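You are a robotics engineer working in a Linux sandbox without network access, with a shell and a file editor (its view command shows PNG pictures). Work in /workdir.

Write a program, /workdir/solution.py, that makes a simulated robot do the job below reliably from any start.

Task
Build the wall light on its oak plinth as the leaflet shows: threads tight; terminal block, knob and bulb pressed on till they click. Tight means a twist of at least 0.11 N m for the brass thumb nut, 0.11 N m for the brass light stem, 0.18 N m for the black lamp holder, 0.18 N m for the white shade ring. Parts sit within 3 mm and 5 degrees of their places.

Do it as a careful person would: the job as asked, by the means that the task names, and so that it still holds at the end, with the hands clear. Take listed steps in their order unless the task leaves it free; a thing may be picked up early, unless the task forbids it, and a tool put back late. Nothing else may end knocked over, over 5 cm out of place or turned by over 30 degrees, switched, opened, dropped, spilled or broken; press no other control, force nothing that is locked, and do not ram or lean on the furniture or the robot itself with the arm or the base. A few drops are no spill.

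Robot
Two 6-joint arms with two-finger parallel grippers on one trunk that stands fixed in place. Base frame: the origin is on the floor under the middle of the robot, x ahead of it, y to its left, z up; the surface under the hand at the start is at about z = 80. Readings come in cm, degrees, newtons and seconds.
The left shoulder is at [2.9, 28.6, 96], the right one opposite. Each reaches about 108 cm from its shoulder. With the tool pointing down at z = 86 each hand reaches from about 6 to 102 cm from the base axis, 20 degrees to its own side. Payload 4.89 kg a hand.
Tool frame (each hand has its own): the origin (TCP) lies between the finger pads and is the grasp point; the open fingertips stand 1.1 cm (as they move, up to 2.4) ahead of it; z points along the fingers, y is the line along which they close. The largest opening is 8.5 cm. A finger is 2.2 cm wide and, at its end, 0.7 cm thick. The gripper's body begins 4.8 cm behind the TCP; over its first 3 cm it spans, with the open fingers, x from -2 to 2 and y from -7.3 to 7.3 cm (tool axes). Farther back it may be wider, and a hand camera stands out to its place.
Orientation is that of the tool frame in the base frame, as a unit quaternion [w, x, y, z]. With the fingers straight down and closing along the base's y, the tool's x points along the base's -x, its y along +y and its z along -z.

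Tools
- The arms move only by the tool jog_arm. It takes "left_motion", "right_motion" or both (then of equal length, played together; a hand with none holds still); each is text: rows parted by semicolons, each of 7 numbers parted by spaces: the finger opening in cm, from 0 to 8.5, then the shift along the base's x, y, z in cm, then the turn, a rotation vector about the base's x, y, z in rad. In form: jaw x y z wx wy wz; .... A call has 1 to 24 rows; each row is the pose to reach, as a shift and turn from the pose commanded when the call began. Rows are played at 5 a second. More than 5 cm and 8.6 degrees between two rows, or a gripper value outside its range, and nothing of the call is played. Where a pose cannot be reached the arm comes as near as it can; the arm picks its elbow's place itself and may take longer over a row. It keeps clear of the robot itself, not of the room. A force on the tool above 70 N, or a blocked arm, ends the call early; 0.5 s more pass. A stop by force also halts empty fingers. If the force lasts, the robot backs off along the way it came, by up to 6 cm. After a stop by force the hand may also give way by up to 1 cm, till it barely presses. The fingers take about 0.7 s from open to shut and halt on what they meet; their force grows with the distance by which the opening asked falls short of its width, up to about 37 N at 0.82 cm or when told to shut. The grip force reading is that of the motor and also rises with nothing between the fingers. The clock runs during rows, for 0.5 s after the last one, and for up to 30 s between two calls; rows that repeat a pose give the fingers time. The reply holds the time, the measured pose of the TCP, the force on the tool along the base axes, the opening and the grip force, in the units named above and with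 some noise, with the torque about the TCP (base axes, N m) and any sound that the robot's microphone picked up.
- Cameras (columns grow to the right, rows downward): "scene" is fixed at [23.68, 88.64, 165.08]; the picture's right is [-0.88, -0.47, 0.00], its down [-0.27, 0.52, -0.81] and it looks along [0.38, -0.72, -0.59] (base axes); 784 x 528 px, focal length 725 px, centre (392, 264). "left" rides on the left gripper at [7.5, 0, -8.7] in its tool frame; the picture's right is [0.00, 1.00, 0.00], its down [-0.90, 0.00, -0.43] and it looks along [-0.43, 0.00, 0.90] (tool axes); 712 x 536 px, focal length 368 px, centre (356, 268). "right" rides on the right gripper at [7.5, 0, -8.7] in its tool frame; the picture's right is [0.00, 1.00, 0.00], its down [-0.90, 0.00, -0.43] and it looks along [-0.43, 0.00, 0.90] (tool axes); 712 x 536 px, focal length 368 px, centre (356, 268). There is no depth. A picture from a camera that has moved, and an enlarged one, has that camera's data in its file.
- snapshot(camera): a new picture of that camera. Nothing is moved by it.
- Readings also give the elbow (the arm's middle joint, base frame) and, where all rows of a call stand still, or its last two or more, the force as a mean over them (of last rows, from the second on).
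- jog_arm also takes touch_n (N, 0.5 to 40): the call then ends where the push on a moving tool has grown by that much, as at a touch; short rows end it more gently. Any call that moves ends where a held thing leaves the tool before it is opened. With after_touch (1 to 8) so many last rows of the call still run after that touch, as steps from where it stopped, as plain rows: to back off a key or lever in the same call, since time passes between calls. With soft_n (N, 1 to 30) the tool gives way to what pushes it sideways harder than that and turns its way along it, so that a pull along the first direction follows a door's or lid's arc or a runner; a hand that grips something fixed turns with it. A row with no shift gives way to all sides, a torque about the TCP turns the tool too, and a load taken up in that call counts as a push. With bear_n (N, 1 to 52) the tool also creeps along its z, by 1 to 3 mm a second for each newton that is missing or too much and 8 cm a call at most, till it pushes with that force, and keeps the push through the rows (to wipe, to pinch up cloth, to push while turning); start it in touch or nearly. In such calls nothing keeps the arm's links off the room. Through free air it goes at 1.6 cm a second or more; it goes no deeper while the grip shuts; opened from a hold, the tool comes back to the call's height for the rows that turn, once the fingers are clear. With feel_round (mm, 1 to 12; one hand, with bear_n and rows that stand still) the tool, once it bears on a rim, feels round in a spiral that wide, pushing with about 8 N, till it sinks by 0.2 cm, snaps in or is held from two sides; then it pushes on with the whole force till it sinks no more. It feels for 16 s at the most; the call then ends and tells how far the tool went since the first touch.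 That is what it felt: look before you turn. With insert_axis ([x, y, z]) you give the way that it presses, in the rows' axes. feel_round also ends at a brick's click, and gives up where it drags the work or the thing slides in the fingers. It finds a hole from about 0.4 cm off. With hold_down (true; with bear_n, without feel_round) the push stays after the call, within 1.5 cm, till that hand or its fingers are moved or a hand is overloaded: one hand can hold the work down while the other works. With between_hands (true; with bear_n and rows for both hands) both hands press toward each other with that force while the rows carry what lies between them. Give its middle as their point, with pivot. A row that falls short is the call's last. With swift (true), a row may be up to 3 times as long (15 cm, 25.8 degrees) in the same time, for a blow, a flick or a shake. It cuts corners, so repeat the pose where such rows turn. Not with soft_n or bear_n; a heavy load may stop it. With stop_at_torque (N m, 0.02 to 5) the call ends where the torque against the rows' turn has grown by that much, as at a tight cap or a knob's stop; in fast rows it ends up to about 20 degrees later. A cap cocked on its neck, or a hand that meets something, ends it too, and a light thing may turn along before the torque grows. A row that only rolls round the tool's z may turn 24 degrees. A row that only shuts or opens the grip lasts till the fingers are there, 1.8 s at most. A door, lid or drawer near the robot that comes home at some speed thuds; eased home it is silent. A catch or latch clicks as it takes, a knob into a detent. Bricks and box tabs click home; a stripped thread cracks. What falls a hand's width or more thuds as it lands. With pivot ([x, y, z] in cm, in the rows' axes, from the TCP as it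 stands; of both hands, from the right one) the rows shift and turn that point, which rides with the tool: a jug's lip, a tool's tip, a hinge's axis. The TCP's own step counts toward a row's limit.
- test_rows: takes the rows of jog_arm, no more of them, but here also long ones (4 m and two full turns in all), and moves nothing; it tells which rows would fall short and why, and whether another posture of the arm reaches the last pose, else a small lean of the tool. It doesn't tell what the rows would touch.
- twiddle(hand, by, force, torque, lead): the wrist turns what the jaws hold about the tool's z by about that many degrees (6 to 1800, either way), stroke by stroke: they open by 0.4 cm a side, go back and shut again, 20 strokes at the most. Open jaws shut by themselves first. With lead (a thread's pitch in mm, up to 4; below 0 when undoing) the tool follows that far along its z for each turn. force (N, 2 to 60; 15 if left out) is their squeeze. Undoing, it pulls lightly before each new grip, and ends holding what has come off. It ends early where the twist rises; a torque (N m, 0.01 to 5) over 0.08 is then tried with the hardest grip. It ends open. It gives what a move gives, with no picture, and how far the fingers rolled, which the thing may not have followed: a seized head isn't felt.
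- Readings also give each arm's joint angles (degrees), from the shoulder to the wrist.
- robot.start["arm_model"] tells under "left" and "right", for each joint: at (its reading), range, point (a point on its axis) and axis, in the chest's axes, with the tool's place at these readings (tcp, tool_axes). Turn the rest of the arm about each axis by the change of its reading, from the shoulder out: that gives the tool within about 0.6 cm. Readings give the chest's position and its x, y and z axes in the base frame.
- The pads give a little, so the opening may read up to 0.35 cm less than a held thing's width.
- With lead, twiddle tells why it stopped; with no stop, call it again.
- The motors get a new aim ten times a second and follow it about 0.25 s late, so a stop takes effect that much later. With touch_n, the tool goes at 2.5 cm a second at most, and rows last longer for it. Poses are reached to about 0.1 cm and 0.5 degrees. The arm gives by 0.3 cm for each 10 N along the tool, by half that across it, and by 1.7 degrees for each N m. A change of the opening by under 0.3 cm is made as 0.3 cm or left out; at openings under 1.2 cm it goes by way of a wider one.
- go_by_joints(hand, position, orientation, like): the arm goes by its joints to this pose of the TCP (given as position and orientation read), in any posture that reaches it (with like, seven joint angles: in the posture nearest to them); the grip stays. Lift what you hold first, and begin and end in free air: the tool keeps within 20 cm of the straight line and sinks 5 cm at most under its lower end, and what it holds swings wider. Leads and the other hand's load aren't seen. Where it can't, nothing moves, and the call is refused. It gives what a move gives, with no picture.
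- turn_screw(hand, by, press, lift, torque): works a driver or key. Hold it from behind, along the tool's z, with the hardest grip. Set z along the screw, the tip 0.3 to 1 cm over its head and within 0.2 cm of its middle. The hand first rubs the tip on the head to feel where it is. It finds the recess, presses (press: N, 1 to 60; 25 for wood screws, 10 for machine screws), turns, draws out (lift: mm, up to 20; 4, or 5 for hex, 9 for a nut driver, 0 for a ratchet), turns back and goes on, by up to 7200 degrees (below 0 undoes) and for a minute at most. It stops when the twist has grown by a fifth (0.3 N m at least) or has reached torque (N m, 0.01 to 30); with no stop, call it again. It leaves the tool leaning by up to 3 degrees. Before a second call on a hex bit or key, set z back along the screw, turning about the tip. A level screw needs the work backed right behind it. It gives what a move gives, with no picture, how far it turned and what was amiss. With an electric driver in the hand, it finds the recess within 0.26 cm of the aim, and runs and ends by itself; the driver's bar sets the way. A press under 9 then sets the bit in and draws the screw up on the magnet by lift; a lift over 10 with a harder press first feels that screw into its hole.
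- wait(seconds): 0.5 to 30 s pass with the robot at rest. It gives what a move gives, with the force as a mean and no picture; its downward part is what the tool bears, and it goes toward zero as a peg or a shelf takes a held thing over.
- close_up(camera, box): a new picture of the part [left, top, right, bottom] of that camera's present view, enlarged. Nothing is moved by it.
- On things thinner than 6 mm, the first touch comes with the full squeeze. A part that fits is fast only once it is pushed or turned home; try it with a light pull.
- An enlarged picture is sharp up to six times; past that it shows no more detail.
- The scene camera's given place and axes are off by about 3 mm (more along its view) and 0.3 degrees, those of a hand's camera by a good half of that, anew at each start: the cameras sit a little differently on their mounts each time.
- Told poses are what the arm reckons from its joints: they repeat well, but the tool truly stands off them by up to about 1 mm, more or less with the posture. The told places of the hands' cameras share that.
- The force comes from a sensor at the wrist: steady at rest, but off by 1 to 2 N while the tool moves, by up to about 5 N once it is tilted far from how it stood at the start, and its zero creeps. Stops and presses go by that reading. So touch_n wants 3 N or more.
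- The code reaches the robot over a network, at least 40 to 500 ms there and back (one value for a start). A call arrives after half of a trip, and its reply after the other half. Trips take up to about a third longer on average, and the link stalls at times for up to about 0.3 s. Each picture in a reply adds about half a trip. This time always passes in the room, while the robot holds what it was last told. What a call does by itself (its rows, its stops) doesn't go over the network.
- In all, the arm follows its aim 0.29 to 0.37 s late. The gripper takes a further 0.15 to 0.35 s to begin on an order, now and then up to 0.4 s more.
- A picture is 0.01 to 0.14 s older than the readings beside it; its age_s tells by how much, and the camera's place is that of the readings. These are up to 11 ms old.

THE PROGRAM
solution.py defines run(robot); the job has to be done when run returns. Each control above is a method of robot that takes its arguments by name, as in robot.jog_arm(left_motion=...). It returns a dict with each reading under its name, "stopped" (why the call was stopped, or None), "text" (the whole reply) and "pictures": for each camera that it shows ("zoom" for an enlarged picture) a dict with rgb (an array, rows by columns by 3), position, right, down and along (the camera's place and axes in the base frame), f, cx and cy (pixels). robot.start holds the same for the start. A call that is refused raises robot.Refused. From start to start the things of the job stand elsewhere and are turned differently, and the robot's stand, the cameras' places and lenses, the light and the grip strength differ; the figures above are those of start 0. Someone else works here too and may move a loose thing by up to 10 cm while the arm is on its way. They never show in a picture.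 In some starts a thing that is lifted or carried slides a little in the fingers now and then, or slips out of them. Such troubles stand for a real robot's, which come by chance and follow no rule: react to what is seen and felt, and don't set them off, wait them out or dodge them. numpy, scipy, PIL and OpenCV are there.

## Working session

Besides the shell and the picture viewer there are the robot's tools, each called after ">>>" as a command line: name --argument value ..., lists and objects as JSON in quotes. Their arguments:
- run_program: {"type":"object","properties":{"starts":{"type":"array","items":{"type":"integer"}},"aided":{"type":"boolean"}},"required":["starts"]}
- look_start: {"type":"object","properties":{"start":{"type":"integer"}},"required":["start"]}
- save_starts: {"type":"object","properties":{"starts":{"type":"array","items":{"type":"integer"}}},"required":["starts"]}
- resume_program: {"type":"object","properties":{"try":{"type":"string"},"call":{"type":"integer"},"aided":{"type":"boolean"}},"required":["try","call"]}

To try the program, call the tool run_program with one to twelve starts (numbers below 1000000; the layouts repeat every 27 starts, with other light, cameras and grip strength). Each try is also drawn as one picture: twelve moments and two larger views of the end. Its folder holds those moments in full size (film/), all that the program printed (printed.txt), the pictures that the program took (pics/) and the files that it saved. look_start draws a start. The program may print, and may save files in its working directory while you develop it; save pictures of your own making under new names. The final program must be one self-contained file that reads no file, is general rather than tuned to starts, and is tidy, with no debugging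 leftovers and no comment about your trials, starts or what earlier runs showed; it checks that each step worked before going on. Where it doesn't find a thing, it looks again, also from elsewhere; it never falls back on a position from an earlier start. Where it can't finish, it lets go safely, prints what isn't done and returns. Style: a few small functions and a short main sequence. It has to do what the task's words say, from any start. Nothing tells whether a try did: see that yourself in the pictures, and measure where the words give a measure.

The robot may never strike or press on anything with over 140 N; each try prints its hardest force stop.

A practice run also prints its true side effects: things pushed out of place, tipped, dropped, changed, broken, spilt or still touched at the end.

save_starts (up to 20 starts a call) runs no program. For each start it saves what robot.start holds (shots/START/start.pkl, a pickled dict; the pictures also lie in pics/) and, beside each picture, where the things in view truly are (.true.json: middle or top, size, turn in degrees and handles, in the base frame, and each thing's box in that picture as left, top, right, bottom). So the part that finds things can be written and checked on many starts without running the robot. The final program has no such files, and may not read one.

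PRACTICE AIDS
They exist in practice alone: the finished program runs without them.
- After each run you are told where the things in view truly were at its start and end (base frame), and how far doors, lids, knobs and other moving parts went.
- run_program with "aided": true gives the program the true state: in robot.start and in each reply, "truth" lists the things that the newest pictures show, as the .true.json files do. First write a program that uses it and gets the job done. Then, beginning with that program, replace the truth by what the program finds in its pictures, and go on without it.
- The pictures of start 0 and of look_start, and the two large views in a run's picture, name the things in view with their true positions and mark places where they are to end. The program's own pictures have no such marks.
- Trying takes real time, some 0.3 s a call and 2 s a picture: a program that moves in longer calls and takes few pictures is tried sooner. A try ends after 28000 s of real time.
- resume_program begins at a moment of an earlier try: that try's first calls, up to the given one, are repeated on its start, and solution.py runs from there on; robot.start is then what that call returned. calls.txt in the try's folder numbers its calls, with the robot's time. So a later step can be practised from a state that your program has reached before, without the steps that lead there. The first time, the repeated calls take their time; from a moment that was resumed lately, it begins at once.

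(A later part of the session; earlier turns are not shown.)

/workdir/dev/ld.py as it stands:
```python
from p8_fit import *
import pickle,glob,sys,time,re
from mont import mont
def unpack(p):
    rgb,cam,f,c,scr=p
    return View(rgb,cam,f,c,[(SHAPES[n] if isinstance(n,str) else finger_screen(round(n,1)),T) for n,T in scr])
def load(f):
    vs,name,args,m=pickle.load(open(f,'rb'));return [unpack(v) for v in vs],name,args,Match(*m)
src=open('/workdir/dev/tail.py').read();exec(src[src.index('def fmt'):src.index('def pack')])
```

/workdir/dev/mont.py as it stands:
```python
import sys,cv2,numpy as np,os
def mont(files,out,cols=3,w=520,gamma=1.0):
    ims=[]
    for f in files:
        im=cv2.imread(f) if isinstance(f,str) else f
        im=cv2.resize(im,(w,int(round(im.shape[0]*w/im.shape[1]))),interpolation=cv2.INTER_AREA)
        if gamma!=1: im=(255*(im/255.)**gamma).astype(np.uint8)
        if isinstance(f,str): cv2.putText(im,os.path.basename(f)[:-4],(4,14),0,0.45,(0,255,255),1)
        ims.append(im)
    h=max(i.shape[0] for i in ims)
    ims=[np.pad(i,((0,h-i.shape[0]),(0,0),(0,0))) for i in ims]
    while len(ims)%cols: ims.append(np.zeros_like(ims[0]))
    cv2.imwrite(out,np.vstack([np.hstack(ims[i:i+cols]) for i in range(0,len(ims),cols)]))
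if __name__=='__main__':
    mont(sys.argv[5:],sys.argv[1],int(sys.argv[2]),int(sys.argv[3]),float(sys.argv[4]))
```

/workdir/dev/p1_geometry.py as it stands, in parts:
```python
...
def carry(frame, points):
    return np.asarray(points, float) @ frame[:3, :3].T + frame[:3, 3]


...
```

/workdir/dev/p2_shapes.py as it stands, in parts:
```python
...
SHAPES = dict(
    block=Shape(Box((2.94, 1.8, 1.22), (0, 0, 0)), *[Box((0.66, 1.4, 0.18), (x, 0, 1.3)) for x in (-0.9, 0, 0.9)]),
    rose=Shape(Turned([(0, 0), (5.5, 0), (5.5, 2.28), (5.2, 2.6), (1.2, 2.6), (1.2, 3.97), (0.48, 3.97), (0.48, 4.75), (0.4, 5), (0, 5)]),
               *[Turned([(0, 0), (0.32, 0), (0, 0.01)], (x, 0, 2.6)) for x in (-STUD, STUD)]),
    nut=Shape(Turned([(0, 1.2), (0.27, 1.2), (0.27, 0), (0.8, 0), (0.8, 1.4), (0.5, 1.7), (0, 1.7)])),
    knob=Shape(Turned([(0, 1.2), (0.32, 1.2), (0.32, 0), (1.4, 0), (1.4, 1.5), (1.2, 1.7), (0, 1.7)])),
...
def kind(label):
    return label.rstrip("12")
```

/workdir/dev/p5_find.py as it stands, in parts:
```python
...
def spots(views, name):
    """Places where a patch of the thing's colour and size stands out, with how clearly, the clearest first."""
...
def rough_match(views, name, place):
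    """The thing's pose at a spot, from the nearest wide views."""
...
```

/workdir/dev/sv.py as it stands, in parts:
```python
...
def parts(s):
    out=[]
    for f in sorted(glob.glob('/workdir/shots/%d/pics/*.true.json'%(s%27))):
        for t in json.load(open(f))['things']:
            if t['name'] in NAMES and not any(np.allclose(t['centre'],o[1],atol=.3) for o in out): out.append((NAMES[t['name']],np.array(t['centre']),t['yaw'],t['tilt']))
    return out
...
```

View /tmp/v/b.jpg

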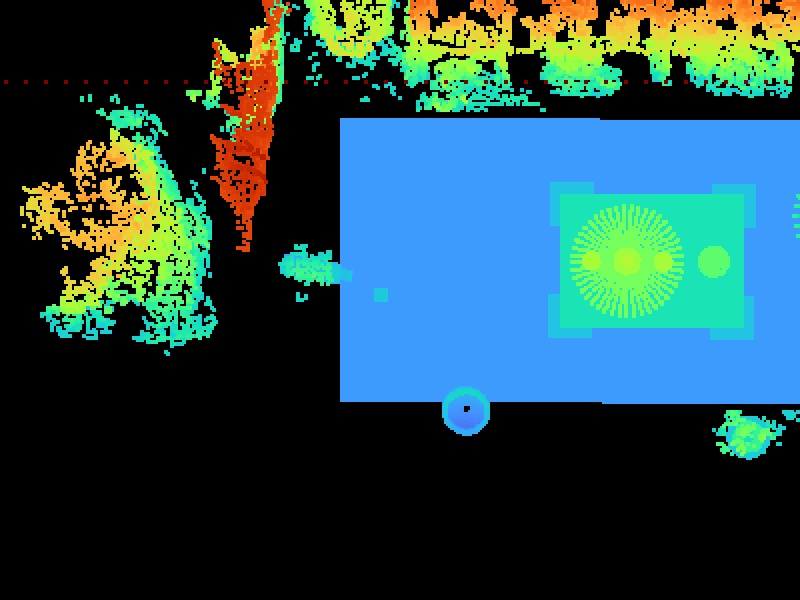

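```bash
cd /workdir/dev; cat > /tmp/t.py <<'E'
import sys;sys.path.insert(0,'/workdir/dev')
from ld import *
from sv import Dummy,hmap,parts
for d in sorted(glob.glob('/workdir/runs/01[456]_*')):
    s=int(d.split('start')[1]);st=sorted(glob.glob(d+'/state*.pkl'));st=st[0] if '015' in d else st[1]
    lamp,built,loose,cl,*_=pickle.load(open(st,'rb'));o=[]
    for l,T in loose.items():
        dd=cKDTree(carry(T,SHAPES[kind(l)].skin)).query(cl)[0]
        h=np.histogram(dd,[1,1.5,2,2.5,3,3.5,4,5])[0]
        if h[:5].sum(): o.append('%s%s'%(l,h))
    print(s,' '.join(o))
E
OMP_NUM_THREADS=1 python3 /tmp/t.py | sed 's/  */ /g' & cat > /tmp/t2.py <<'E'
import sys;sys.path.insert(0,'/workdir/dev')
from ld import *
from sv import Dummy,hmap,parts
for d in sorted(glob.glob('/workdir/runs/01[456]_*')):
    s=int(d.split('start')[1]);tr=parts(s)
    vs=[unpack(v) for v in pickle.load(open(sorted(glob.glob(d+'/survey*.pkl'))[0],'rb'))];o=[]
    for name in ('nut',):
        for place,c in spots(vs,name)[:30]:
            t=min(tr,key=lambda t:np.linalg.norm((t[1]-place)[:2]));dd=np.linalg.norm((t[1]-place)[:2])
            if dd<dict(rose=6,shade=7.5,stem=3.7,cup=2.7).get(t[0],1.5) and t[0]!='nut': continue
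            if len(o)>4 and not(t[0]=='nut' and dd<1.5): continue
            m=rough_match(vs,name,place);o.append(('NUT' if t[0]=='nut' and dd<1.5 else '(%.0f,%.0f)'%tuple(place[:2]))+' %.2f*%.2f'%(c,m.score))
    print(s,' | '.join(o),flush=True)
E
OMP_NUM_THREADS=1 python3 /tmp/t2.py > /tmp/a.txt; wait; cat /tmp/a.txt
```

```text
1 ring[ 9 18 14 18 32 19 87]
16 ring[ 0 0 19 13 29 32 68]
4 shade[ 0 0 0 7 25 44 117]
7 
137 rose[ 0 0 0 2 8 22 70] shade[ 14 32 37 51 79 80 184] cup[44 52 24 5 6 1 0] stem[50 51 60 33 54 48 96] bulb[98 26 0 0 1 0 0] block[37 8 1 1 0 0 0]
141 bulb[64 12 0 0 0 0 0]
143 cup[23 26 19 14 1 2 0] bulb[43 7 0 0 0 0 0] nut1[ 0 0 0 4 4 11 26]
144 cup[72 26 10 5 0 0 0] holder[74 32 19 3 0 0 0] bulb[87 30 9 0 0 0 0] ring[ 0 0 1 7 21 33 94] knob[ 0 0 2 13 5 11 29]
147 shade[ 0 0 0 0 8 23 41] ring[ 0 1 0 1 6 3 74]
149 holder[62 35 42 27 9 3 21] ring[ 9 24 6 10 14 19 56] knob[27 37 10 22 25 19 57]
150 rose[ 0 0 0 0 2 5 40] shade[ 4 19 39 32 35 62 222] bulb[48 4 0 0 0 0 0] ring[ 5 2 8 5 16 8 30]
152 bulb[53 1 0 0 0 0 0]
153 cup[54 31 13 9 2 0 0] stem[40 15 16 14 18 4 8] bulb[56 11 5 0 0 0 0] nut1[ 0 1 6 12 6 8 7]
154 bulb[45 10 0 0 0 0 0] ring[56 19 7 0 0 0 0]
155 
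157 cup[39 53 11 22 1 0 0] holder[132 54 25 9 2 6 3]
164 rose[ 0 0 0 0 2 12 55] shade[ 29 28 29 40 62 66 203] stem[ 2 7 26 27 30 51 95]
171 stem[44 35 37 28 5 0 0] holder[105 42 8 4 5 8 9] bulb[97 55 15 18 8 5 6] ring[ 19 9 3 5 22 35 106] knob[ 0 0 5 10 11 12 18]
176 holder[28 13 4 0 0 0 0]
181 cup[47 20 1 0 0 0 0] bulb[68 8 0 0 0 0 9] ring[9 6 6 0 3 0 0]
1 NUT 0.54*0.43 | NUT 0.34*0.39 | (104,24) 0.34*0.31 | (104,26) 0.27*0.24 | (88,4) 0.25*0.22
16 NUT 0.47*0.43 | NUT 0.33*0.43 | (95,-17) 0.26*0.29 | (99,29) 0.25*0.23 | (83,10) 0.25*0.22
4 NUT 0.55*0.40 | NUT 0.46*0.36 | (104,21) 0.29*0.25 | (104,18) 0.28*0.24 | (88,-0) 0.25*0.23
7 NUT 0.48*0.39 | NUT 0.28*0.43 | (70,42) 0.27*0.18 | (94,-25) 0.25*0.22 | (91,31) 0.23*0.31
137 NUT 0.49*0.55 | NUT 0.32*0.47 | (104,32) 0.30*0.27 | (104,28) 0.29*0.28 | (76,52) 0.26*0.25
141 NUT 0.54*0.47 | NUT 0.45*0.48 | (81,57) 0.25*0.23 | (93,14) 0.24*0.24 | (78,-14) 0.23*0.34
143 NUT 0.46*0.41 | NUT 0.39*0.47 | (102,31) 0.26*0.38 | (93,-0) 0.25*0.26 | (81,43) 0.24*0.23
144 NUT 0.53*0.40 | (102,52) 0.36*0.34 | NUT 0.31*0.42 | (93,20) 0.26*0.26 | (78,-10) 0.23*0.44
147 NUT 0.53*0.36 | NUT 0.39*0.36 | (104,18) 0.27*0.28 | (76,42) 0.26*0.20 | (96,30) 0.25*0.34
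149 NUT 0.53*0.45 | NUT 0.49*0.47 | (102,36) 0.31*0.40 | (104,-1) 0.29*0.30 | (93,4) 0.26*0.21
150 NUT 0.48*0.37 | (96,52) 0.37*0.31 | NUT 0.35*0.30 | (104,-54) 0.34*0.22 | (104,39) 0.31*0.25
152 NUT 0.52*0.47 | NUT 0.36*0.50 | (93,14) 0.25*0.23 | (102,46) 0.24*0.29 | (78,-14) 0.22*0.44
153 NUT 0.43*0.45 | NUT 0.38*0.41 | (104,-14) 0.27*0.25 | (93,10) 0.26*0.24 | (80,52) 0.24*0.24
154 NUT 0.56*0.32 | NUT 0.34*0.32 | (104,-2) 0.28*0.26 | (102,36) 0.27*0.35 | (93,4) 0.25*0.21
155 NUT 0.56*0.40 | NUT 0.37*0.38 | (104,24) 0.30*0.28 | (76,47) 0.25*0.23 | (88,4) 0.25*0.25
157 NUT 0.56*0.53 | NUT 0.36*0.54 | (93,14) 0.27*0.23 | (81,57) 0.25*0.23 | (102,46) 0.22*0.31
164 NUT 0.48*0.32 | (104,28) 0.32*0.27 | (104,32) 0.31*0.26 | NUT 0.28*0.31 | (88,10) 0.26*0.24
171 NUT 0.55*0.39 | (102,52) 0.37*0.33 | NUT 0.32*0.41 | (93,19) 0.26*0.25 | (81,62) 0.25*0.23
176 NUT 0.54*0.45 | NUT 0.51*0.44 | (102,36) 0.30*0.38 | (104,-20) 0.28*0.27 | (93,4) 0.27*0.23
181 NUT 0.55*0.47 | NUT 0.36*0.48 | (102,36) 0.30*0.40 | (93,4) 0.26*0.19 | (104,-20) 0.25*0.24
```

```bash
cd /workdir; ls; ls dev; wc -l dev/p*.py; ls runs | tail -20
```

```text
dev
lay.py
pics
runs
shots
solution.py
start0
__pycache__
base.py
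build.py
dbg.py
ed.py
ex.py
fix1.pkl
ld.py
lg.py
meas.py
mont.py
mount1.pkl
old
p1_geometry.py
p2_shapes.py
p3_vision.py
p4_hand.py
p5_find.py
p6_bench.py
p7_handle.py
p8_fit.py
plinths.json
rec.py
sv.py
t1.py
t_bias.py
t_bias2.py
t_bulb.py
t_cal.py
t_cand.py
t_cloud.py
t_col.py
t_dist.py
t_ex.py
t_fing.py
t_fing2.py
t_fing3.py
t_fix.py
t_geo.py
t_geo2.py
t_geo3.py
t_geo4.py
t_id.py
t_id2.py
t_model.py
t_ortho.py
t_plan.py
t_plan2.py
t_scene.py
t_scene2.py
t_settle.py
tail.py
tune.py
tune2.py
tw.py
x_fold.py
x_look.py
   71 dev/p1_geometry.py
  183 dev/p2_shapes.py
  173 dev/p3_vision.py
  187 dev/p4_hand.py
   78 dev/p5_find.py
  203 dev/p6_bench.py
  168 dev/p7_handle.py
  201 dev/p8_fit.py
 1264 total
014_start4
014_start7
015_start137
015_start141
015_start143
015_start144
015_start147
015_start149
015_start150
015_start152
015_start153
015_start154
015_start155
015_start157
016_start164
016_start171
016_start176
016_start181
017_start176
018_start176
```

```bash
cd /workdir; cat dev/p1_*.py dev/p2_*.py
```

```text
"""Builds the wall light on its oak plinth.

Lengths are in cm and angles in degrees. A pose is a 4 x 4 matrix; a part's own frame has
its origin in the middle of its foot and z along its axis.
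"""
import contextlib
import functools
import itertools
from collections import namedtuple

import cv2
import numpy as np
from scipy import ndimage
from scipy.linalg import block_diag
from scipy.spatial import cKDTree
from scipy.spatial.transform import Rotation

TABLE = 80.0


class Mishap(Exception):
    """Something went wrong that a new attempt may mend."""


# ---------------------------------------------------------------- poses

X, Y, Z = np.eye(3)


def unit(v):
    return v / np.maximum(np.linalg.norm(v, axis=-1, keepdims=True), 1e-9)


def pose(place=(0, 0, 0), axes=np.eye(3)):
    out = np.eye(4)
    out[:3, :3], out[:3, 3] = axes, place
    return out


def turn(axis, degrees):
    return pose(axes=Rotation.from_rotvec(np.multiply(axis, np.radians(degrees))).as_matrix())


def inv(frame):
    return np.linalg.inv(frame)


def carry(frame, points):
    return np.asarray(points, float) @ frame[:3, :3].T + frame[:3, 3]


def shifted(frame, by):
    return pose(by) @ frame


def turned(frame, about, axis, degrees):
    return pose(about) @ turn(axis, degrees) @ shifted(frame, -about)


def angle(a, b):
    return np.degrees(np.arccos(np.clip(unit(a) @ unit(b), -1, 1)))


def heading(v):
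    return np.degrees(np.arctan2(v[1], v[0]))


def apart(a, b):
    """The distance and the angle between two poses."""
    miss = inv(a) @ b
    return np.linalg.norm(miss[:3, 3]), np.degrees(np.arccos(np.clip(np.trace(miss) / 2 - 1, -1, 1)))
from p1_geometry import *
# ---------------------------------------------------------------- shapes


def line_points(a, b):
    """Points along an edge, and the piece of it that each stands for."""
    count = int(np.clip(np.linalg.norm(b - a) / 0.12, 2, 30))
    return a + (np.arange(count)[:, None] + 0.5) / count * (b - a), np.tile((b - a) / count, (count, 1))


def circle_points(centre, radius, normal=Z):
    count = int(np.clip(2 * np.pi * radius / 0.12, 16, 90))
    t = np.linspace(0, 2 * np.pi, count, endpoint=False)[:, None]
    u = unit(np.cross(normal, X if abs(normal[0]) < 0.9 else Y))
    v = np.cross(normal, u)
    return centre + radius * (np.cos(t) * u + np.sin(t) * v), (np.cos(t) * v - np.sin(t) * u) * 2 * np.pi * radius / count


class Turned:
    """A solid of revolution; its (radius, height) outline runs from the foot's middle to the top's."""

    def __init__(self, outline, at=(0, 0, 0)):
        self.outline, self.at = np.array(outline, float), np.array(at, float)
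        radius, height = self.outline.max(0)
        self.low, self.high = self.at - [radius, radius, 0], self.at + [radius, radius, height]
        self.section = np.zeros((int(radius * 50) + 3, int(height * 50) + 3), np.uint8)
        cv2.fillPoly(self.section, [np.round(self.outline[:, ::-1] * 50 + [1, 0]).astype(np.int32)], 1)
        self.section = cv2.erode(self.section, np.ones((3, 3), np.uint8))
        self.rims = [circle_points(self.at + z * Z, r) for r, z in self.outline if r > 0]
        self.skin = np.vstack([circle_points(self.at + z * Z, r)[0][::2] for a, b in zip(self.outline, self.outline[1:])
                               for r, z in np.linspace(a, b, 2 + int(np.linalg.norm(b - a) / 0.4))])

    def holds(self, points):
        p = points - self.at
        r = np.minimum(np.hypot(p[..., 0], p[..., 1]) * 50 + 0.5, self.section.shape[0] - 1)
        z = np.clip(p[..., 2] * 50 + 1.5, 0, self.section.shape[1] - 1)
        return self.section[r.astype(int), z.astype(int)] > 0

    def edges(self, eye):
        found, eye = list(self.rims), eye - self.at
        for (r0, z0), (r1, z1) in zip(self.outline, self.outline[1:]):
            if z1 - z0 > 0.15:
                cos = (r0 + (r1 - r0) / (z1 - z0) * (eye[2] - z0)) / max(np.hypot(*eye[:2]), 1e-6)
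                for side in (-1, 1) if abs(cos) < 1 else ():
                    t = np.arctan2(eye[1], eye[0]) + side * np.arccos(cos)
                    out = np.array([np.cos(t), np.sin(t), 0])
                    found.append(line_points(self.at + r0 * out + z0 * Z, self.at + r1 * out + z1 * Z))
        return found


class Ball(Turned):
    def __init__(self, radius, centre):
        t = np.linspace(0, np.pi, 19)
        super().__init__(radius * np.column_stack([np.sin(t), 1 - np.cos(t)]), centre - radius * Z)
        self.radius, self.centre = radius, centre

    def edges(self, eye):
        sine, normal = self.radius / np.linalg.norm(eye - self.centre), unit(eye - self.centre)
        return [circle_points(self.centre + self.radius * sine * normal, self.radius * np.sqrt(1 - sine ** 2), normal)]


class Box:
    def __init__(self, size, at):
        self.low, self.high = np.subtract(at, np.multiply(size, [0.5, 0.5, 0])), np.add(at, np.multiply(size, [0.5, 0.5, 1]))
        self.lines = [line_points(a, b) for a, b in itertools.combinations(corners(self), 2) if np.count_nonzero(a - b) == 1]

    @property
    def skin(self):
        grid = np.stack(np.meshgrid(*[np.linspace(a, b, 2 + int((b - a) / 0.4)) for a, b in zip(self.low, self.high)]), -1)
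        return grid[~self.holds(grid)]

    def holds(self, points):
        return ((points > self.low + 0.02) & (points < self.high - 0.02)).all(-1)

    def edges(self, eye):
        return self.lines


class Marks:
    """Straight edges that hide nothing."""

    def __init__(self, ends):
        ends = np.array(ends, float)
        self.low, self.high, self.lines = ends.min((0, 1)), ends.max((0, 1)), [line_points(a, b) for a, b in ends]

    def holds(self, points):
        return np.zeros(points.shape[:-1], bool)

    def edges(self, eye):
        return self.lines


class Shape:
    """A rigid group of solids; its middle is that of its ball if it has one."""

    def __init__(self, *solids):
        self.solids = solids
        self.low, self.high = np.min([s.low for s in solids], 0), np.max([s.high for s in solids], 0)
        self.middle = getattr(solids[-1], "centre", (self.low + self.high) / 2)
        self.size = np.linalg.norm(self.high - self.low) / 2

    def skin(self):
        return np.vstack([solid.skin for solid in self.solids])

    def hides(self, points, eye):
        """Which of the points this shape screens from the eye."""
        hidden, rays = np.zeros(len(points), bool), unit(eye - points) + 1e-9
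        for solid in self.solids:
            a, b = (solid.low - points) / rays, (solid.high - points) / rays
            near, far = np.maximum(np.minimum(a, b).max(1), 0.03), np.maximum(a, b).min(1)
            test = np.flatnonzero((far > near) & ~hidden)
            steps = near[test, None] + (far - near)[test, None] * np.linspace(0.01, 0.99, 48)
            hidden[test] = solid.holds(points[test, None] + steps[..., None] * rays[test, None]).any(1)
        return hidden

    def edges(self, eye):
        """Points on the edges and outlines that the eye sees, and the pieces that they stand for."""
        points, pieces = map(np.vstack, zip(*[e for solid in self.solids for e in solid.edges(eye)]))
        seen = ~self.hides(points, eye)
        return points[seen], pieces[seen]


def corners(shape, margin=0.0):
    return np.array(list(itertools.product(*zip(shape.low - margin, shape.high + margin))))


# ---------------------------------------------------------------- the kit

STUD, DIMMER, BOARD_TOP, PLINTH_TOP = 3.6, -8.73, 0.9, 3.1
SIGNS = list(itertools.product((-1, 1), repeat=2))
STUDS = [Turned([(0, 0), (0.25, 0), (0.25, 3.68), (0.15, 3.78), (0, 3.78)], (x, 0, 0)) for x in (-STUD, STUD)]
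SHAPES = dict(
    block=Shape(Box((2.94, 1.8, 1.22), (0, 0, 0)), *[Box((0.66, 1.4, 0.18), (x, 0, 1.3)) for x in (-0.9, 0, 0.9)]),
    rose=Shape(Turned([(0, 0), (5.5, 0), (5.5, 2.28), (5.2, 2.6), (1.2, 2.6), (1.2, 3.97), (0.48, 3.97), (0.48, 4.75), (0.4, 5), (0, 5)]),
               *[Turned([(0, 0), (0.32, 0), (0, 0.01)], (x, 0, 2.6)) for x in (-STUD, STUD)]),
    nut=Shape(Turned([(0, 1.2), (0.27, 1.2), (0.27, 0), (0.8, 0), (0.8, 1.4), (0.5, 1.7), (0, 1.7)])),
    knob=Shape(Turned([(0, 1.2), (0.32, 1.2), (0.32, 0), (1.4, 0), (1.4, 1.5), (1.2, 1.7), (0, 1.7)])),
    stem=Shape(Turned([(0, 1.1), (0.53, 1.1), (0.53, 0.1), (0.63, 0), (0.89, 0), (0.89, 5.43), (0.8, 5.51), (0.43, 5.51),
                       (0.43, 6.67), (0, 6.67)])),
    cup=Shape(Turned([(0.55, 0), (2.2, 0.2), (2.2, 1.3), (2.09, 1.3), (2.09, 0.3), (0.55, 0.18)])),
    holder=Shape(Turned([(0, 1.1), (0.53, 1.1), (0.53, 0), (1.4, 0), (1.4, 2.2), (2, 2.2), (2, 2.5), (1.4, 2.5), (1.4, 4.2),
                         (1.25, 4.5), (0.91, 4.5), (0.8, 4.37), (0.8, 3.3), (0, 3.3)])),
    shade=Shape(Turned([(1.47, 0), (7.02, 1.38), (7.2, 3), (7.06, 3), (6.9, 1.47), (1.47, 0.08)])),
    ring=Shape(Turned([(1.45, 0), (2.1, 0), (2.1, 1.1), (2, 1.2), (1.45, 1.2)])),
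    bulb=Shape(Turned([(0, 0), (0.64, 0), (0.76, 0.12), (0.76, 1.4), (1.1, 1.4), (1.1, 2.2), (0, 2.2)]), Ball(2.25, 4.15 * Z)),
    bracket=Shape(Box((8.8, 2.6, 0.15), (0, 0, 0)), *STUDS, *[Box((0.16, 1.8, 0.6), (x, 0, 0.15)) for x in (-1.66, 1.66)],
                  *[Box((1.0, 0.16, 0.45), (0, y, 0.15)) for y in (-1.06, 1.06)]),
    shaft=Shape(Turned([(0, 0), (0.88, 0), (0.88, 0.3), (0.3, 0.3), (0.3, 1.4), (0.2, 1.5), (0, 1.5)])),
    plinth=Shape(Box((18, 13, 2.2), (-2.5, 0, -2.2)), Box((8.8, 2.6, 0.15), (0, 0, 0)),
                 *[Box((1, 4, 0.9), (9.6 * a - 2.5, 5.6 * b, -2.2)) for a, b in SIGNS],
                 *[Box((3, 1, 0.9), (7.6 * a - 2.5, 7.1 * b, -2.2)) for a, b in SIGNS]),
    board=Shape(Box((62, 28, 0.9), (-2.5, 0, -3.1)), Box((3, 3, 1.1), (-22.7, 9.45, -2.2)), Box((1, 1, 1.1), (24.55, 3.5, -2.2))),
)

# The lamp's frame lies on the plinth's top under the stem, with x pointing away from the dimmer.
PLACES = dict(board=(0, 0, 0), plinth=(0, 0, 0), bracket=(0, 0, 0), shaft=(DIMMER, 0, 0), block=(0, 0, 0.15), rose=(0, 0, 0),
              nut1=(STUD, 0, 2.6), nut2=(-STUD, 0, 2.6), knob=(DIMMER, 0, 0.35), stem=(0, 0, 4.0), cup=(0, 0, 9.5),
              holder=(0, 0, 9.7), shade=(0, 0, 12.2), ring=(0, 0, 12.35), bulb=(0, 0, 12.95))
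STEPS = "block", "rose", "nut1", "nut2", "knob", "stem", "cup", "holder", "shade", "ring", "bulb"

# width: between the fingers; tips: the fingertips' height over the foot in a grip from above;
# sides: their possible heights in a grip from the side, and depth: how far they then reach past the axis;
# base: what the part goes on; entry, rest: the foot's height over its place where it meets the base, and where it stops unforced.
Part = namedtuple("Part", "width tips sides depth base entry rest clicks pitch torque", defaults=(False, 0, 0))
PARTS = dict(
    block=Part(1.8, 0.6, (1.15, 0.3), 0.4, "bracket", 0.6, 0.15, clicks=True),
    rose=Part(2.4, 2.8, (), 0, "bracket", 3.8, 0),
    nut=Part(1.6, 0.6, (1.25, 0.4), 0.2, "rose", 1.2, 0.45, pitch=0.08, torque=0.11),
    knob=Part(2.8, 0.5, (1.25, 0.4), 0.5, "shaft", 1.15, 0.15, clicks=True),
    stem=Part(1.8, 2.8, (4.3, 3.1, 1.8), 0.3, "rose", 1.0, 0.35, pitch=0.1, torque=0.11),
    cup=Part(4.4, 0.35, (1.1, 0.3), 0.5, "stem", 1.2, 0),
    holder=Part(2.8, 2.8, (3.8, 0.9), 0.4, "stem", 1.0, 0.4, pitch=0.1, torque=0.18),
    shade=Part(0.45, 1.7, (), 0, "holder", 2.0, 0),
    ring=Part(4.2, 0.35, (1.1, 0.1), 0.5, "holder", 1.85, 0.6, pitch=0.2, torque=0.18),
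    bulb=Part(4.5, 3.0, (4.15,), 1.1, "holder", 1.25, 0.15, clicks=True),
)
KEYED = "block", "rose", "bracket", "plinth"
RIM_FLARE = 6.5


def kind(label):
    return label.rstrip("12")
```

```bash
cd /workdir; cat dev/p3_*.py dev/p4_*.py
```

```text
from p2_shapes import *
# ---------------------------------------------------------------- fitting shapes to pictures

Match = namedtuple("Match", "pose score length")


class View:
    """A picture, its camera's pose, and the shapes (with their poses) that may stand in the way."""

    def __init__(self, rgb, camera, f, centre, screens=()):
        self.rgb, self.camera, self.f, self.centre, self.screens = rgb, camera, f, np.asarray(centre), list(screens)
        self.eye, self.blurred = camera[:3, 3], {}

    def behind(self, screens):
        """The same view with more things in the way."""
        view = View(self.rgb, self.camera, self.f, self.centre, self.screens + screens)
        view.blurred = self.blurred
        return view

    def project(self, points):
        local = (points - self.eye) @ self.camera[:3, :3]
        depth = np.maximum(local[..., 2], 1e-3)
        return self.centre + self.f * local[..., :2] / depth[..., None], depth

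    def shows(self, points):
        pixels, depth = self.project(points)
        seen = (depth > 1) & (pixels > 2).all(-1) & (pixels < np.subtract(self.rgb.shape[1::-1], 3)).all(-1)
        for shape, frame in self.screens:
            seen[seen] = ~shape.hides(carry(inv(frame), points[seen]), carry(inv(frame), self.eye))
        return seen

    def edges(self, shape, frame):
        points, pieces = shape.edges(carry(inv(frame), self.eye))
        return carry(frame, points), pieces @ frame[:3, :3].T

    def sample(self, pixels, blur):
        """Brightness, redness and yellowness, on a log scale, at the pixels."""
        level = max(0, int(round(2 * np.log2(max(blur, 0.1) / 0.8))))
        if level not in self.blurred:
            r, g, b = np.log(cv2.GaussianBlur(self.rgb.astype(np.float32), (0, 0), 0.8 * 2 ** (level / 2)) + 20).transpose(2, 0, 1)
            self.blurred[level] = np.dstack([(r + g + b) / 3, r - g, (r + g) / 2 - b])
        return cv2.remap(self.blurred[level], pixels.astype(np.float32), None, cv2.INTER_LINEAR, borderMode=cv2.BORDER_REPLICATE)


def edge_offsets(view, shape, frame, reach):
    """For each seen edge point: how it moves with the pose, the picture's edges nearby, their strengths, and its length."""
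    points, pieces = view.edges(shape, frame)
    seen = view.shows(points)
    if seen.sum() < 8:
        return np.zeros((0, 6)), np.zeros((0, 4)), np.zeros((0, 4)), np.zeros((0, 1))
    points, pieces = points[seen], pieces[seen]
    pixels, depth = view.project(points)
    across = np.cross(pieces, unit(points - view.eye))
    length, across = np.linalg.norm(across, axis=1, keepdims=True), unit(across)
    way = unit((view.project(points + 0.1 * pieces)[0] - pixels)[:, ::-1] * [1, -1])
    scale = ((view.project(points + 0.01 * across)[0] - pixels) * way).sum(1) / 0.01
    step = max(reach / 12, 0.7 * np.median(depth) / view.f)
    offsets = np.arange(-14, 15) * step
    strip = view.sample(pixels[:, None] + (way * scale[:, None])[:, None] * offsets[:, None], 0.7 * step * np.median(abs(scale)))
    slope = np.linalg.norm(strip[:, 2:] - strip[:, :-2], axis=2)
    left, mid, right = slope[:, :-2], slope[:, 1:-1], slope[:, 2:]
    peaks = np.where((mid >= left) & (mid > right), mid, 0)
    places = offsets[2:-2] + step * np.clip(0.5 * (left - right) / np.minimum(left - 2 * mid + right, -1e-6), -0.5, 0.5)
    best = np.argsort(-peaks, axis=1)[:, :4]
    peaks, places = np.take_along_axis(peaks, best, 1), np.take_along_axis(places, best, 1)
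    growth = np.hstack([across, np.cross(points - carry(frame, shape.middle), across)])
    return growth, places, peaks ** 2 / (peaks ** 2 + 0.06 ** 2) * (0.6 + 0.4 * peaks / (peaks[:, :1] + 1e-6)), length


def fit(views, shape, guess, play, reach=0.5, finest=0.1, wobble=0.02):
    """The shape's pose near the guess, the share of its edges that the views confirm, and the length of those edges.

    The rows of play are the independent ways (shift in cm, turn in rad) by which the guess may be off;
    wobble is how far each camera may stand from its told place.
    """
    count, rng = len(play), np.random.default_rng(0)
    frame, drift = guess, np.zeros(count + 3 * len(views))
    for stage, reach in enumerate(np.geomspace(reach, finest, 1 + int(np.ceil(np.log(reach / finest) / np.log(2.2))))):
        found = [edge_offsets(v, shape, shifted(frame, wobble * d), reach) for v, d in zip(views, drift[count:].reshape(-1, 3))]
        growth, places, strength, length = map(np.vstack, zip(*found))
        if len(growth) < 20:
            return Match(guess, 0.0, 0.0)
        growth = np.hstack([growth @ play.T, wobble * block_diag(*[f[0][:, :3] for f in found])])
        steps = rng.normal(size=(24 if stage == 0 else 8, len(drift))) * np.minimum(1, 0.4 * reach / (abs(growth).max(0) + 1e-9))
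        steps[0], steps[:, count:] = 0, 0
        for width in np.geomspace(reach / 3.5, reach / 6, 6):
            miss = places - (steps @ growth.T)[..., None]
            match = strength * length / length.sum() * np.exp(-0.5 * (miss / width) ** 2)
            weight, pull = match.max(2), (match * miss).sum(2) / (match.sum(2) + 1e-12)
            stiffness = width ** 2 / 60
            normal = (growth.T * weight[:, None]) @ growth + stiffness * np.eye(len(drift))
            steps += np.linalg.solve(normal, ((weight * pull) @ growth - stiffness * (drift + steps))[..., None])[..., 0]
        best = np.argmax(weight.sum(1) - ((drift + steps) ** 2).sum(1) / 120)
        drift += steps[best]
        move, middle = steps[best, :count] @ play, carry(frame, shape.middle)
        frame = shifted(turned(frame, middle, move[3:], np.degrees(1)), move[:3])
    return Match(frame, weight[best].sum(), length.sum())


def freedom(shift, degrees, axes=np.eye(3), lever=np.zeros(3)):
    """The play for fit: shifts along, and turns about, the three axes; the lever leads from the pivot to the shape's middle."""
    shifts, turns = axes.T * np.reshape(shift, (-1, 1)), axes.T * np.radians(np.reshape(degrees, (-1, 1)))
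    rows = np.block([[shifts, np.zeros((3, 3))], [np.cross(turns, lever), turns]])
    return rows[rows.any(1)]


def edge_field(view, middle, step, half):
    """Edge strength in eight directions on a square of cells, step cm wide, and a function that tells a point's cell."""
    centre, depth = view.project(middle)
    cell = step * view.f / depth
    down, right = np.gradient(view.sample(centre + cell * np.mgrid[-half:half + 1, -half:half + 1].T, 0.6 * cell), axis=(0, 1))
    slopes = np.array([np.linalg.norm(np.cos(t) * down - np.sin(t) * right, axis=2) for t in np.arange(8) * np.pi / 8], np.float32)
    crisp = np.maximum(slopes - np.roll(slopes, 4, 0), 0) ** 2
    return crisp / (crisp + 0.035 ** 2), lambda points: (view.project(points)[0] - centre) / cell


def search(views, shape, attitudes, middle, span):
    """The shape in each attitude at its best place around the middle."""
    step = max(shape.size / 22, 0.07)
    shifts = np.mgrid[-span:span:step, -span:span:step, -span:span:2 * step].reshape(3, -1).T
    roam, rim, fields, found = int(2 * span / step), int(1.7 * shape.size / step), [], []
    for view in views:
        field, cells = edge_field(view, middle, step, roam + rim)
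        windows = np.lib.stride_tricks.sliding_window_view(field, (2 * roam + 1,) * 2, (1, 2))
        fields.append((view, windows, cells, np.clip(cells(middle + shifts) + roam, 0, 2 * roam).round().astype(int).T))
    for attitude in attitudes:
        frame, total, length = pose(middle) @ attitude @ pose(-shape.middle), 0, 1
        for view, windows, cells, (column, row) in fields:
            points, pieces = (a[::2] for a in view.edges(shape, frame))
            way = cells(points + pieces) - cells(points)
            x, y = np.clip(cells(points) + rim, 0, 2 * rim).round().astype(int).T
            lengths, directions = np.linalg.norm(way, axis=1), np.round(np.arctan2(way[:, 1], way[:, 0]) * 8 / np.pi).astype(int) % 8
            total = total + np.tensordot(lengths.astype(np.float32), windows[directions, y, x], 1)[row, column]
            length += lengths.sum()
        total = total * (carry(frame, shape.skin)[:, 2].min() + shifts[:, 2] > TABLE - 0.5)
        found.append(Match(shifted(frame, shifts[total.argmax()]), total.max() / length, length))
    return found


def merit(match, greed=0.4):
    """Ranks rival poses: well confirmed edges count, and by greed so does explaining more of them."""
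    return (match.score - 0.15) * match.length ** greed


def attitudes(name, tilts):
    """Ways in which a thing may be turned as it rests."""
    spins = dict(plinth=range(0, 360, 8), rose=range(0, 180, 8), block=range(0, 180, 15)).get(name, [0])
    return [turn(Z, way) @ turn(Y, tilt) @ turn(Z, spin) for tilt in tilts for spin in (spins if tilt != 90 else {0, 90} & {*spins})
            for way in np.linspace(0, 360, max(1, round(24 * np.sin(np.radians(tilt)))), endpoint=False)]


def identify(views, name, middle, span, tilts, rivals=5, finest=0.1, wobble=0.02, greed=0.4):
    """The best pose of a thing that lies within span of the middle, tilted about as much as one of the tilts."""
    shape, tried, rank = SHAPES[name], [], functools.partial(merit, greed=greed)
    axes = [0, 2] if name in KEYED else [2]
    for frame, _, _ in sorted(search(views, shape, attitudes(name, tilts), middle, span), key=rank, reverse=True):
        if len(tried) < rivals and all(max(angle(frame[:3, k], other[:3, k]) for k in axes) > 22 for other in tried):
            tried.append(frame)
    swing = 8 * (len(tilts) > 1)
    return max((fit(views, shape, frame, freedom(0.4, (swing, swing, 8 * (name in KEYED)), frame[:3, :3]),
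                    max(shape.size / 7, 2.5 * finest), finest, wobble) for frame in tried), key=rank)


def settle(views, name, frame):
    """Refines the pose of a part that stands upright on the table or the board; others just get their spin tidied."""
    shape = SHAPES[name]
    level = pose(carry(frame, shape.middle)) @ turn(Z, heading(frame[:3, 0])) @ pose(-shape.middle)
    cap_hidden = name == "bulb" and level[2, 3] > TABLE - 0.4
    if angle(frame[:3, 2], Z) > 5 and not cap_hidden:
        return frame if name in KEYED else frame @ turn(Z, heading(frame[2]))
    drop = min((floor - level[2, 3] for floor in (TABLE, TABLE + BOARD_TOP)), key=abs)
    rests = abs(drop) < 0.3
    return fit(views, shape, shifted(level, rests * drop * Z), freedom((0.2, 0.2, 0.02 if rests else 0.2), (0, 0, 3 * (name in KEYED))), 0.25).pose
from p3_vision import *
# ---------------------------------------------------------------- the hands

OPEN, ROLL = 8.5, 160
DOWN = np.diag([-1.0, 1.0, -1.0, 1.0])
MOUNT = pose((7.5, 0, -8.7), np.column_stack([Y, unit(np.array([-0.903, 0, -0.43])), unit(np.array([-0.43, 0, 0.903]))]))


def fingertip(gap):
    """How far the fingertips stand ahead of the TCP."""
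    return np.interp(gap, [0, 2.5, 4, 5.5, 7, 8.5], [2.42, 2.4, 2.26, 2.0, 1.63, 1.1])


def pad_marks(gap):
    """The edges of the finger pads that a hand's own camera sees."""
    tip, ends = fingertip(gap), []
    for side in (-1, 1):
        face, inner, outer, rear, front = *(side * (gap / 2 + d) for d in (0, 0.115, 0.64)), tip - 3.75, tip - 0.37
        ends += [[(1.1, y, rear), (1.1, y, front)] for y in (inner, outer)]
        ends += [[(1.1, inner, z), (1.1, outer, z)] for z in (rear, front)]
        ends += [[(-1.1, face, rear + 0.6), (-1.1, face, front)], [(-0.7, face, tip), (0.7, face, tip)]]
    return Shape(Marks(np.add(ends, (0.07, 0, -0.02))))


@functools.lru_cache(None)
def finger_screen(gap):
    """What the fingers and their links hide, a little enlarged."""
    tip = fingertip(gap)
    return Shape(Box((4.6, 8, 4), (0, 0, -8.7)), *[box for side in (-1, 1) for box in (
        Box((2.3, 0.9, 3.9), (0, side * (gap / 2 + 0.4), tip - 3.85)),
        Box((1.8, 1.5, 3.2), (0, side * (gap / 2 + 0.8), tip - 4.0)),
        Box((4.0, 4.5, 6.0), (0, side * (gap / 2 + 2.2), tip - 9.7)))])


@functools.lru_cache(None)
def gripper_balls(gap):
    """Balls (x, y, z, radius) that fill the gripper and its camera."""
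    tip, face = fingertip(gap), gap / 2
    finger = [(x, face + y, tip, 0) for x in (-1.1, 0, 1.1) for y in (0, 0.75)]
    finger += [(x, face + 0.4, tip - back, 0.4) for x in (-0.75, 0, 0.75) for back in (0.4, 1.1, 1.8)]
    finger += [(x, face + 0.8, tip - 2.7, 0.8) for x in (-0.4, 0.4)]
    finger += [(0, face + 1.4, tip - 4.2, 1.4), (0, face + 1.3, tip - 6, 2), (0, 4.8, -7.5, 2.1)]
    body = [(0, 0, -9.5, 3.9), (0, 0, -13, 3.9), (0, 0, -17, 4.4), (0, 0, -21, 5.2), (7, 0, -10.5, 2.8), (4.5, 0, -11.5, 2)]
    return np.vstack([finger, np.multiply(finger, [1, -1, 1, 1]), body])


class Hand:
    """One arm: its readings, kinematics, moves and camera.

    While it has a part, held is that part's label and grasp tells how; clicked is the last part heard to click home.
    """

    def __init__(self, robot, side):
        self.robot, self.side, self.sign = robot, side, 1 if side == "left" else -1
        self.shoulder, self.mount, self.whole = np.array([6, 42 * self.sign, 96]), MOUNT, robot.start["pictures"][side]
        self.rest = pose((38, 50 * self.sign, 114)) @ DOWN
        self.jaw, self.held, self.grasp, self.clicked = OPEN, None, None, None
        self.read(robot.start)

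    def read(self, reply, aim=None):
        w, *xyz = reply[self.side + "_orientation"]
        self.pose = pose(reply[self.side + "_position"], Rotation.from_quat([*xyz, w]).as_matrix())
        self.gap, self.twist = reply[self.side + "_finger_gap"], reply[self.side + "_moment"][2]
        self.aim = aim if aim is not None and np.less(apart(self.pose, aim), (0.1, 0.5)).all() else self.pose

    def part(self):
        """The pose of the held part."""
        return self.pose @ inv(self.grasp.hold)

    def empty(self):
        """Whether the fingers have shut on nothing."""
        return self.gap < self.grasp.width / 3

    def joints(self, tool):
        """The wrist's middle, the far end of its link, the forearm's end, and the direction of the link."""
        wrist = carry(tool, -24.2 * Z)
        x, y, _ = wrist - self.shoulder
        way = np.arctan2(y, x) + self.sign * np.arcsin(13.4 / max(np.hypot(x, y), 13.4))
        side = np.array([-np.sin(way), np.cos(way), 0])
        link = unit(np.cross(tool[:3, 2], side))
        return wrist, wrist - 10 * link, wrist - 10 * link + 13.4 * self.sign * side, link

    def slack(self, tool):
        """The reach that the arm has to spare at a tool pose."""
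        return 81.7 - np.linalg.norm(self.joints(tool)[2] - self.shoulder)

    def roll(self, tool):
        link = self.joints(tool)[3]
        return np.degrees(np.arctan2(link @ tool[:3, 1], -link @ tool[:3, 0]))

    def fold(self, tool):
        """How far the tool is bent sideways toward the forearm."""
        _, link_end, forearm, _ = self.joints(tool)
        return 90 - angle(tool[:3, 2], forearm - link_end)

    def reaches(self, *tools):
        return all(self.slack(tool) > 0.4 and abs(self.roll(tool)) < ROLL + 6 and -80 < self.fold(tool) < 50 for tool in tools)

    def leaned(self, tool):
        """The pose, leaned outward just enough to come within reach."""
        axis = unit(np.cross(tool[:3, 3] - self.shoulder, Z))
        options = (turned(tool, tool[:3, 3], axis, lean) for lean in range(0, 40, 2))
        return next((option for option in options if self.slack(option) > 0.4), tool)

    def effort(self, tool):
        """A mild preference for poses near the present one."""
        rolls = self.roll(self.aim), self.roll(tool)
        swing = angle(self.aim[:3, 2], tool[:3, 2])
        return (abs(rolls[1] - rolls[0]) + abs(rolls[1]) / 3 + swing) / 100 + apart(self.aim, tool)[0] / 50

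    def balls(self, tool, gap):
        """The middles and radii of balls that fill the gripper and the end of the arm."""
        gripper, (wrist, link_end, forearm, _) = gripper_balls(round(gap, 1)), self.joints(tool)
        arm = [wrist, (wrist + link_end) / 2, link_end, (link_end + forearm) / 2, forearm, forearm + 10 * unit(self.shoulder - forearm)]
        return np.vstack([carry(tool, gripper[:, :3]), arm]), np.r_[gripper[:, 3], [6.0] * len(arm)]

    def line(self, start, goal, step=4.5):
        """Poses along the straight way, with the wrist rolling within its range."""
        rolls = self.roll(start), self.roll(goal)
        first, last = (p @ turn(Z, -roll) for p, roll in zip((start, goal), rolls))
        swing = Rotation.from_matrix(last[:3, :3] @ first[:3, :3].T).as_rotvec()
        shift, roll = goal[:3, 3] - start[:3, 3], rolls[1] - rolls[0]
        spin = max(np.linalg.norm(np.degrees(swing) + roll * p[:3, 2]) for p in (start, goal))
        count = int(np.ceil(max(np.linalg.norm(shift) / step, spin / 8, 1)))
        return [pose(start[:3, 3] + t * shift, Rotation.from_rotvec(t * swing).as_matrix() @ first[:3, :3]) @ turn(Z, rolls[0] + t * roll)
                for t in np.arange(1, count + 1) / count]

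    def motion(self, poses, jaw):
        rows = [[jaw, *(p[:3, 3] - self.aim[:3, 3]), *Rotation.from_matrix(p[:3, :3] @ self.aim[:3, :3].T).as_rotvec()] for p in poses]
        return {self.side + "_motion": "; ".join(" ".join(f"{value:.4f}" for value in row) for row in rows)}

    def can_play(self, poses, jaw):
        """Whether the arm gets through the poses in its present posture."""
        sample = poses[::-1 - len(poses) // 25][::-1]
        with contextlib.suppress(self.robot.Refused):
            return "fall short" not in self.robot.test_rows(**self.motion(sample, min(jaw, OPEN)))["text"]
        return False

    def play(self, poses, jaw=None, **options):
        """Runs through the poses; tells whether it got to the end without a stop."""
        self.jaw = self.jaw if jaw is None else min(jaw, OPEN)
        for first in range(0, len(poses), 24):
            batch = poses[first:first + 24]
            try:
                reply = self.robot.jog_arm(**self.motion(batch, self.jaw), **options)
            except self.robot.Refused as refusal:
                raise Mishap(f"a move was refused ({refusal})") from refusal
            self.read(reply, None if reply["stopped"] else batch[-1])
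            if "snap" in reply["text"]:
                self.clicked = self.held
            if self.held and self.empty():
                raise Mishap("it slipped out of the fingers")
            if reply["stopped"]:
                return False
        return True

    def move(self, goal, jaw=None, step=4.5, settle=2, **options):
        return self.play(self.line(self.aim, goal, step) + [goal] * settle, jaw, **options)

    def grip(self, jaw):
        self.play([self.aim], jaw)

    def view(self, picture, tool=None):
        tool = self.pose if tool is None else tool
        centre = picture["cx"] - 0.5, picture["cy"] - 0.5
        return View(picture["rgb"], tool @ self.mount, picture["f"], centre, [(finger_screen(round(self.gap, 1)), tool)])

    def snapshot(self):
        return self.view(self.robot.snapshot(camera=self.side)["pictures"][self.side])

    def close_up(self, points):
        """An enlarged picture that shows the points."""
        size = np.array(self.whole["rgb"].shape[1::-1])
        pixels = np.clip(self.view(self.whole).project(points)[0], 0, size)
        half = size / 2 * np.clip((np.ptp(pixels, axis=0) / size).max(), 1 / 6, 1)
        middle = np.clip((pixels.min(0) + pixels.max(0)) / 2, half, size - half)
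        box = np.round([*(middle - half), *(middle + half)]).astype(int).tolist()
        return self.view(self.robot.close_up(camera=self.side, box=box)["pictures"]["zoom"])

    def calibrate(self):
        """Finds the camera's place on its mount from where it sees the finger pads."""
        marks = pad_marks(self.gap)
        view = self.close_up(carry(self.pose, corners(marks, 0.6)))
        view.screens = []
        match = fit([view], marks, self.pose, freedom(0.3, 0), 0.6, 0.06)
        if match.score > 0.35:
            self.mount = inv(match.pose) @ self.pose @ self.mount
```

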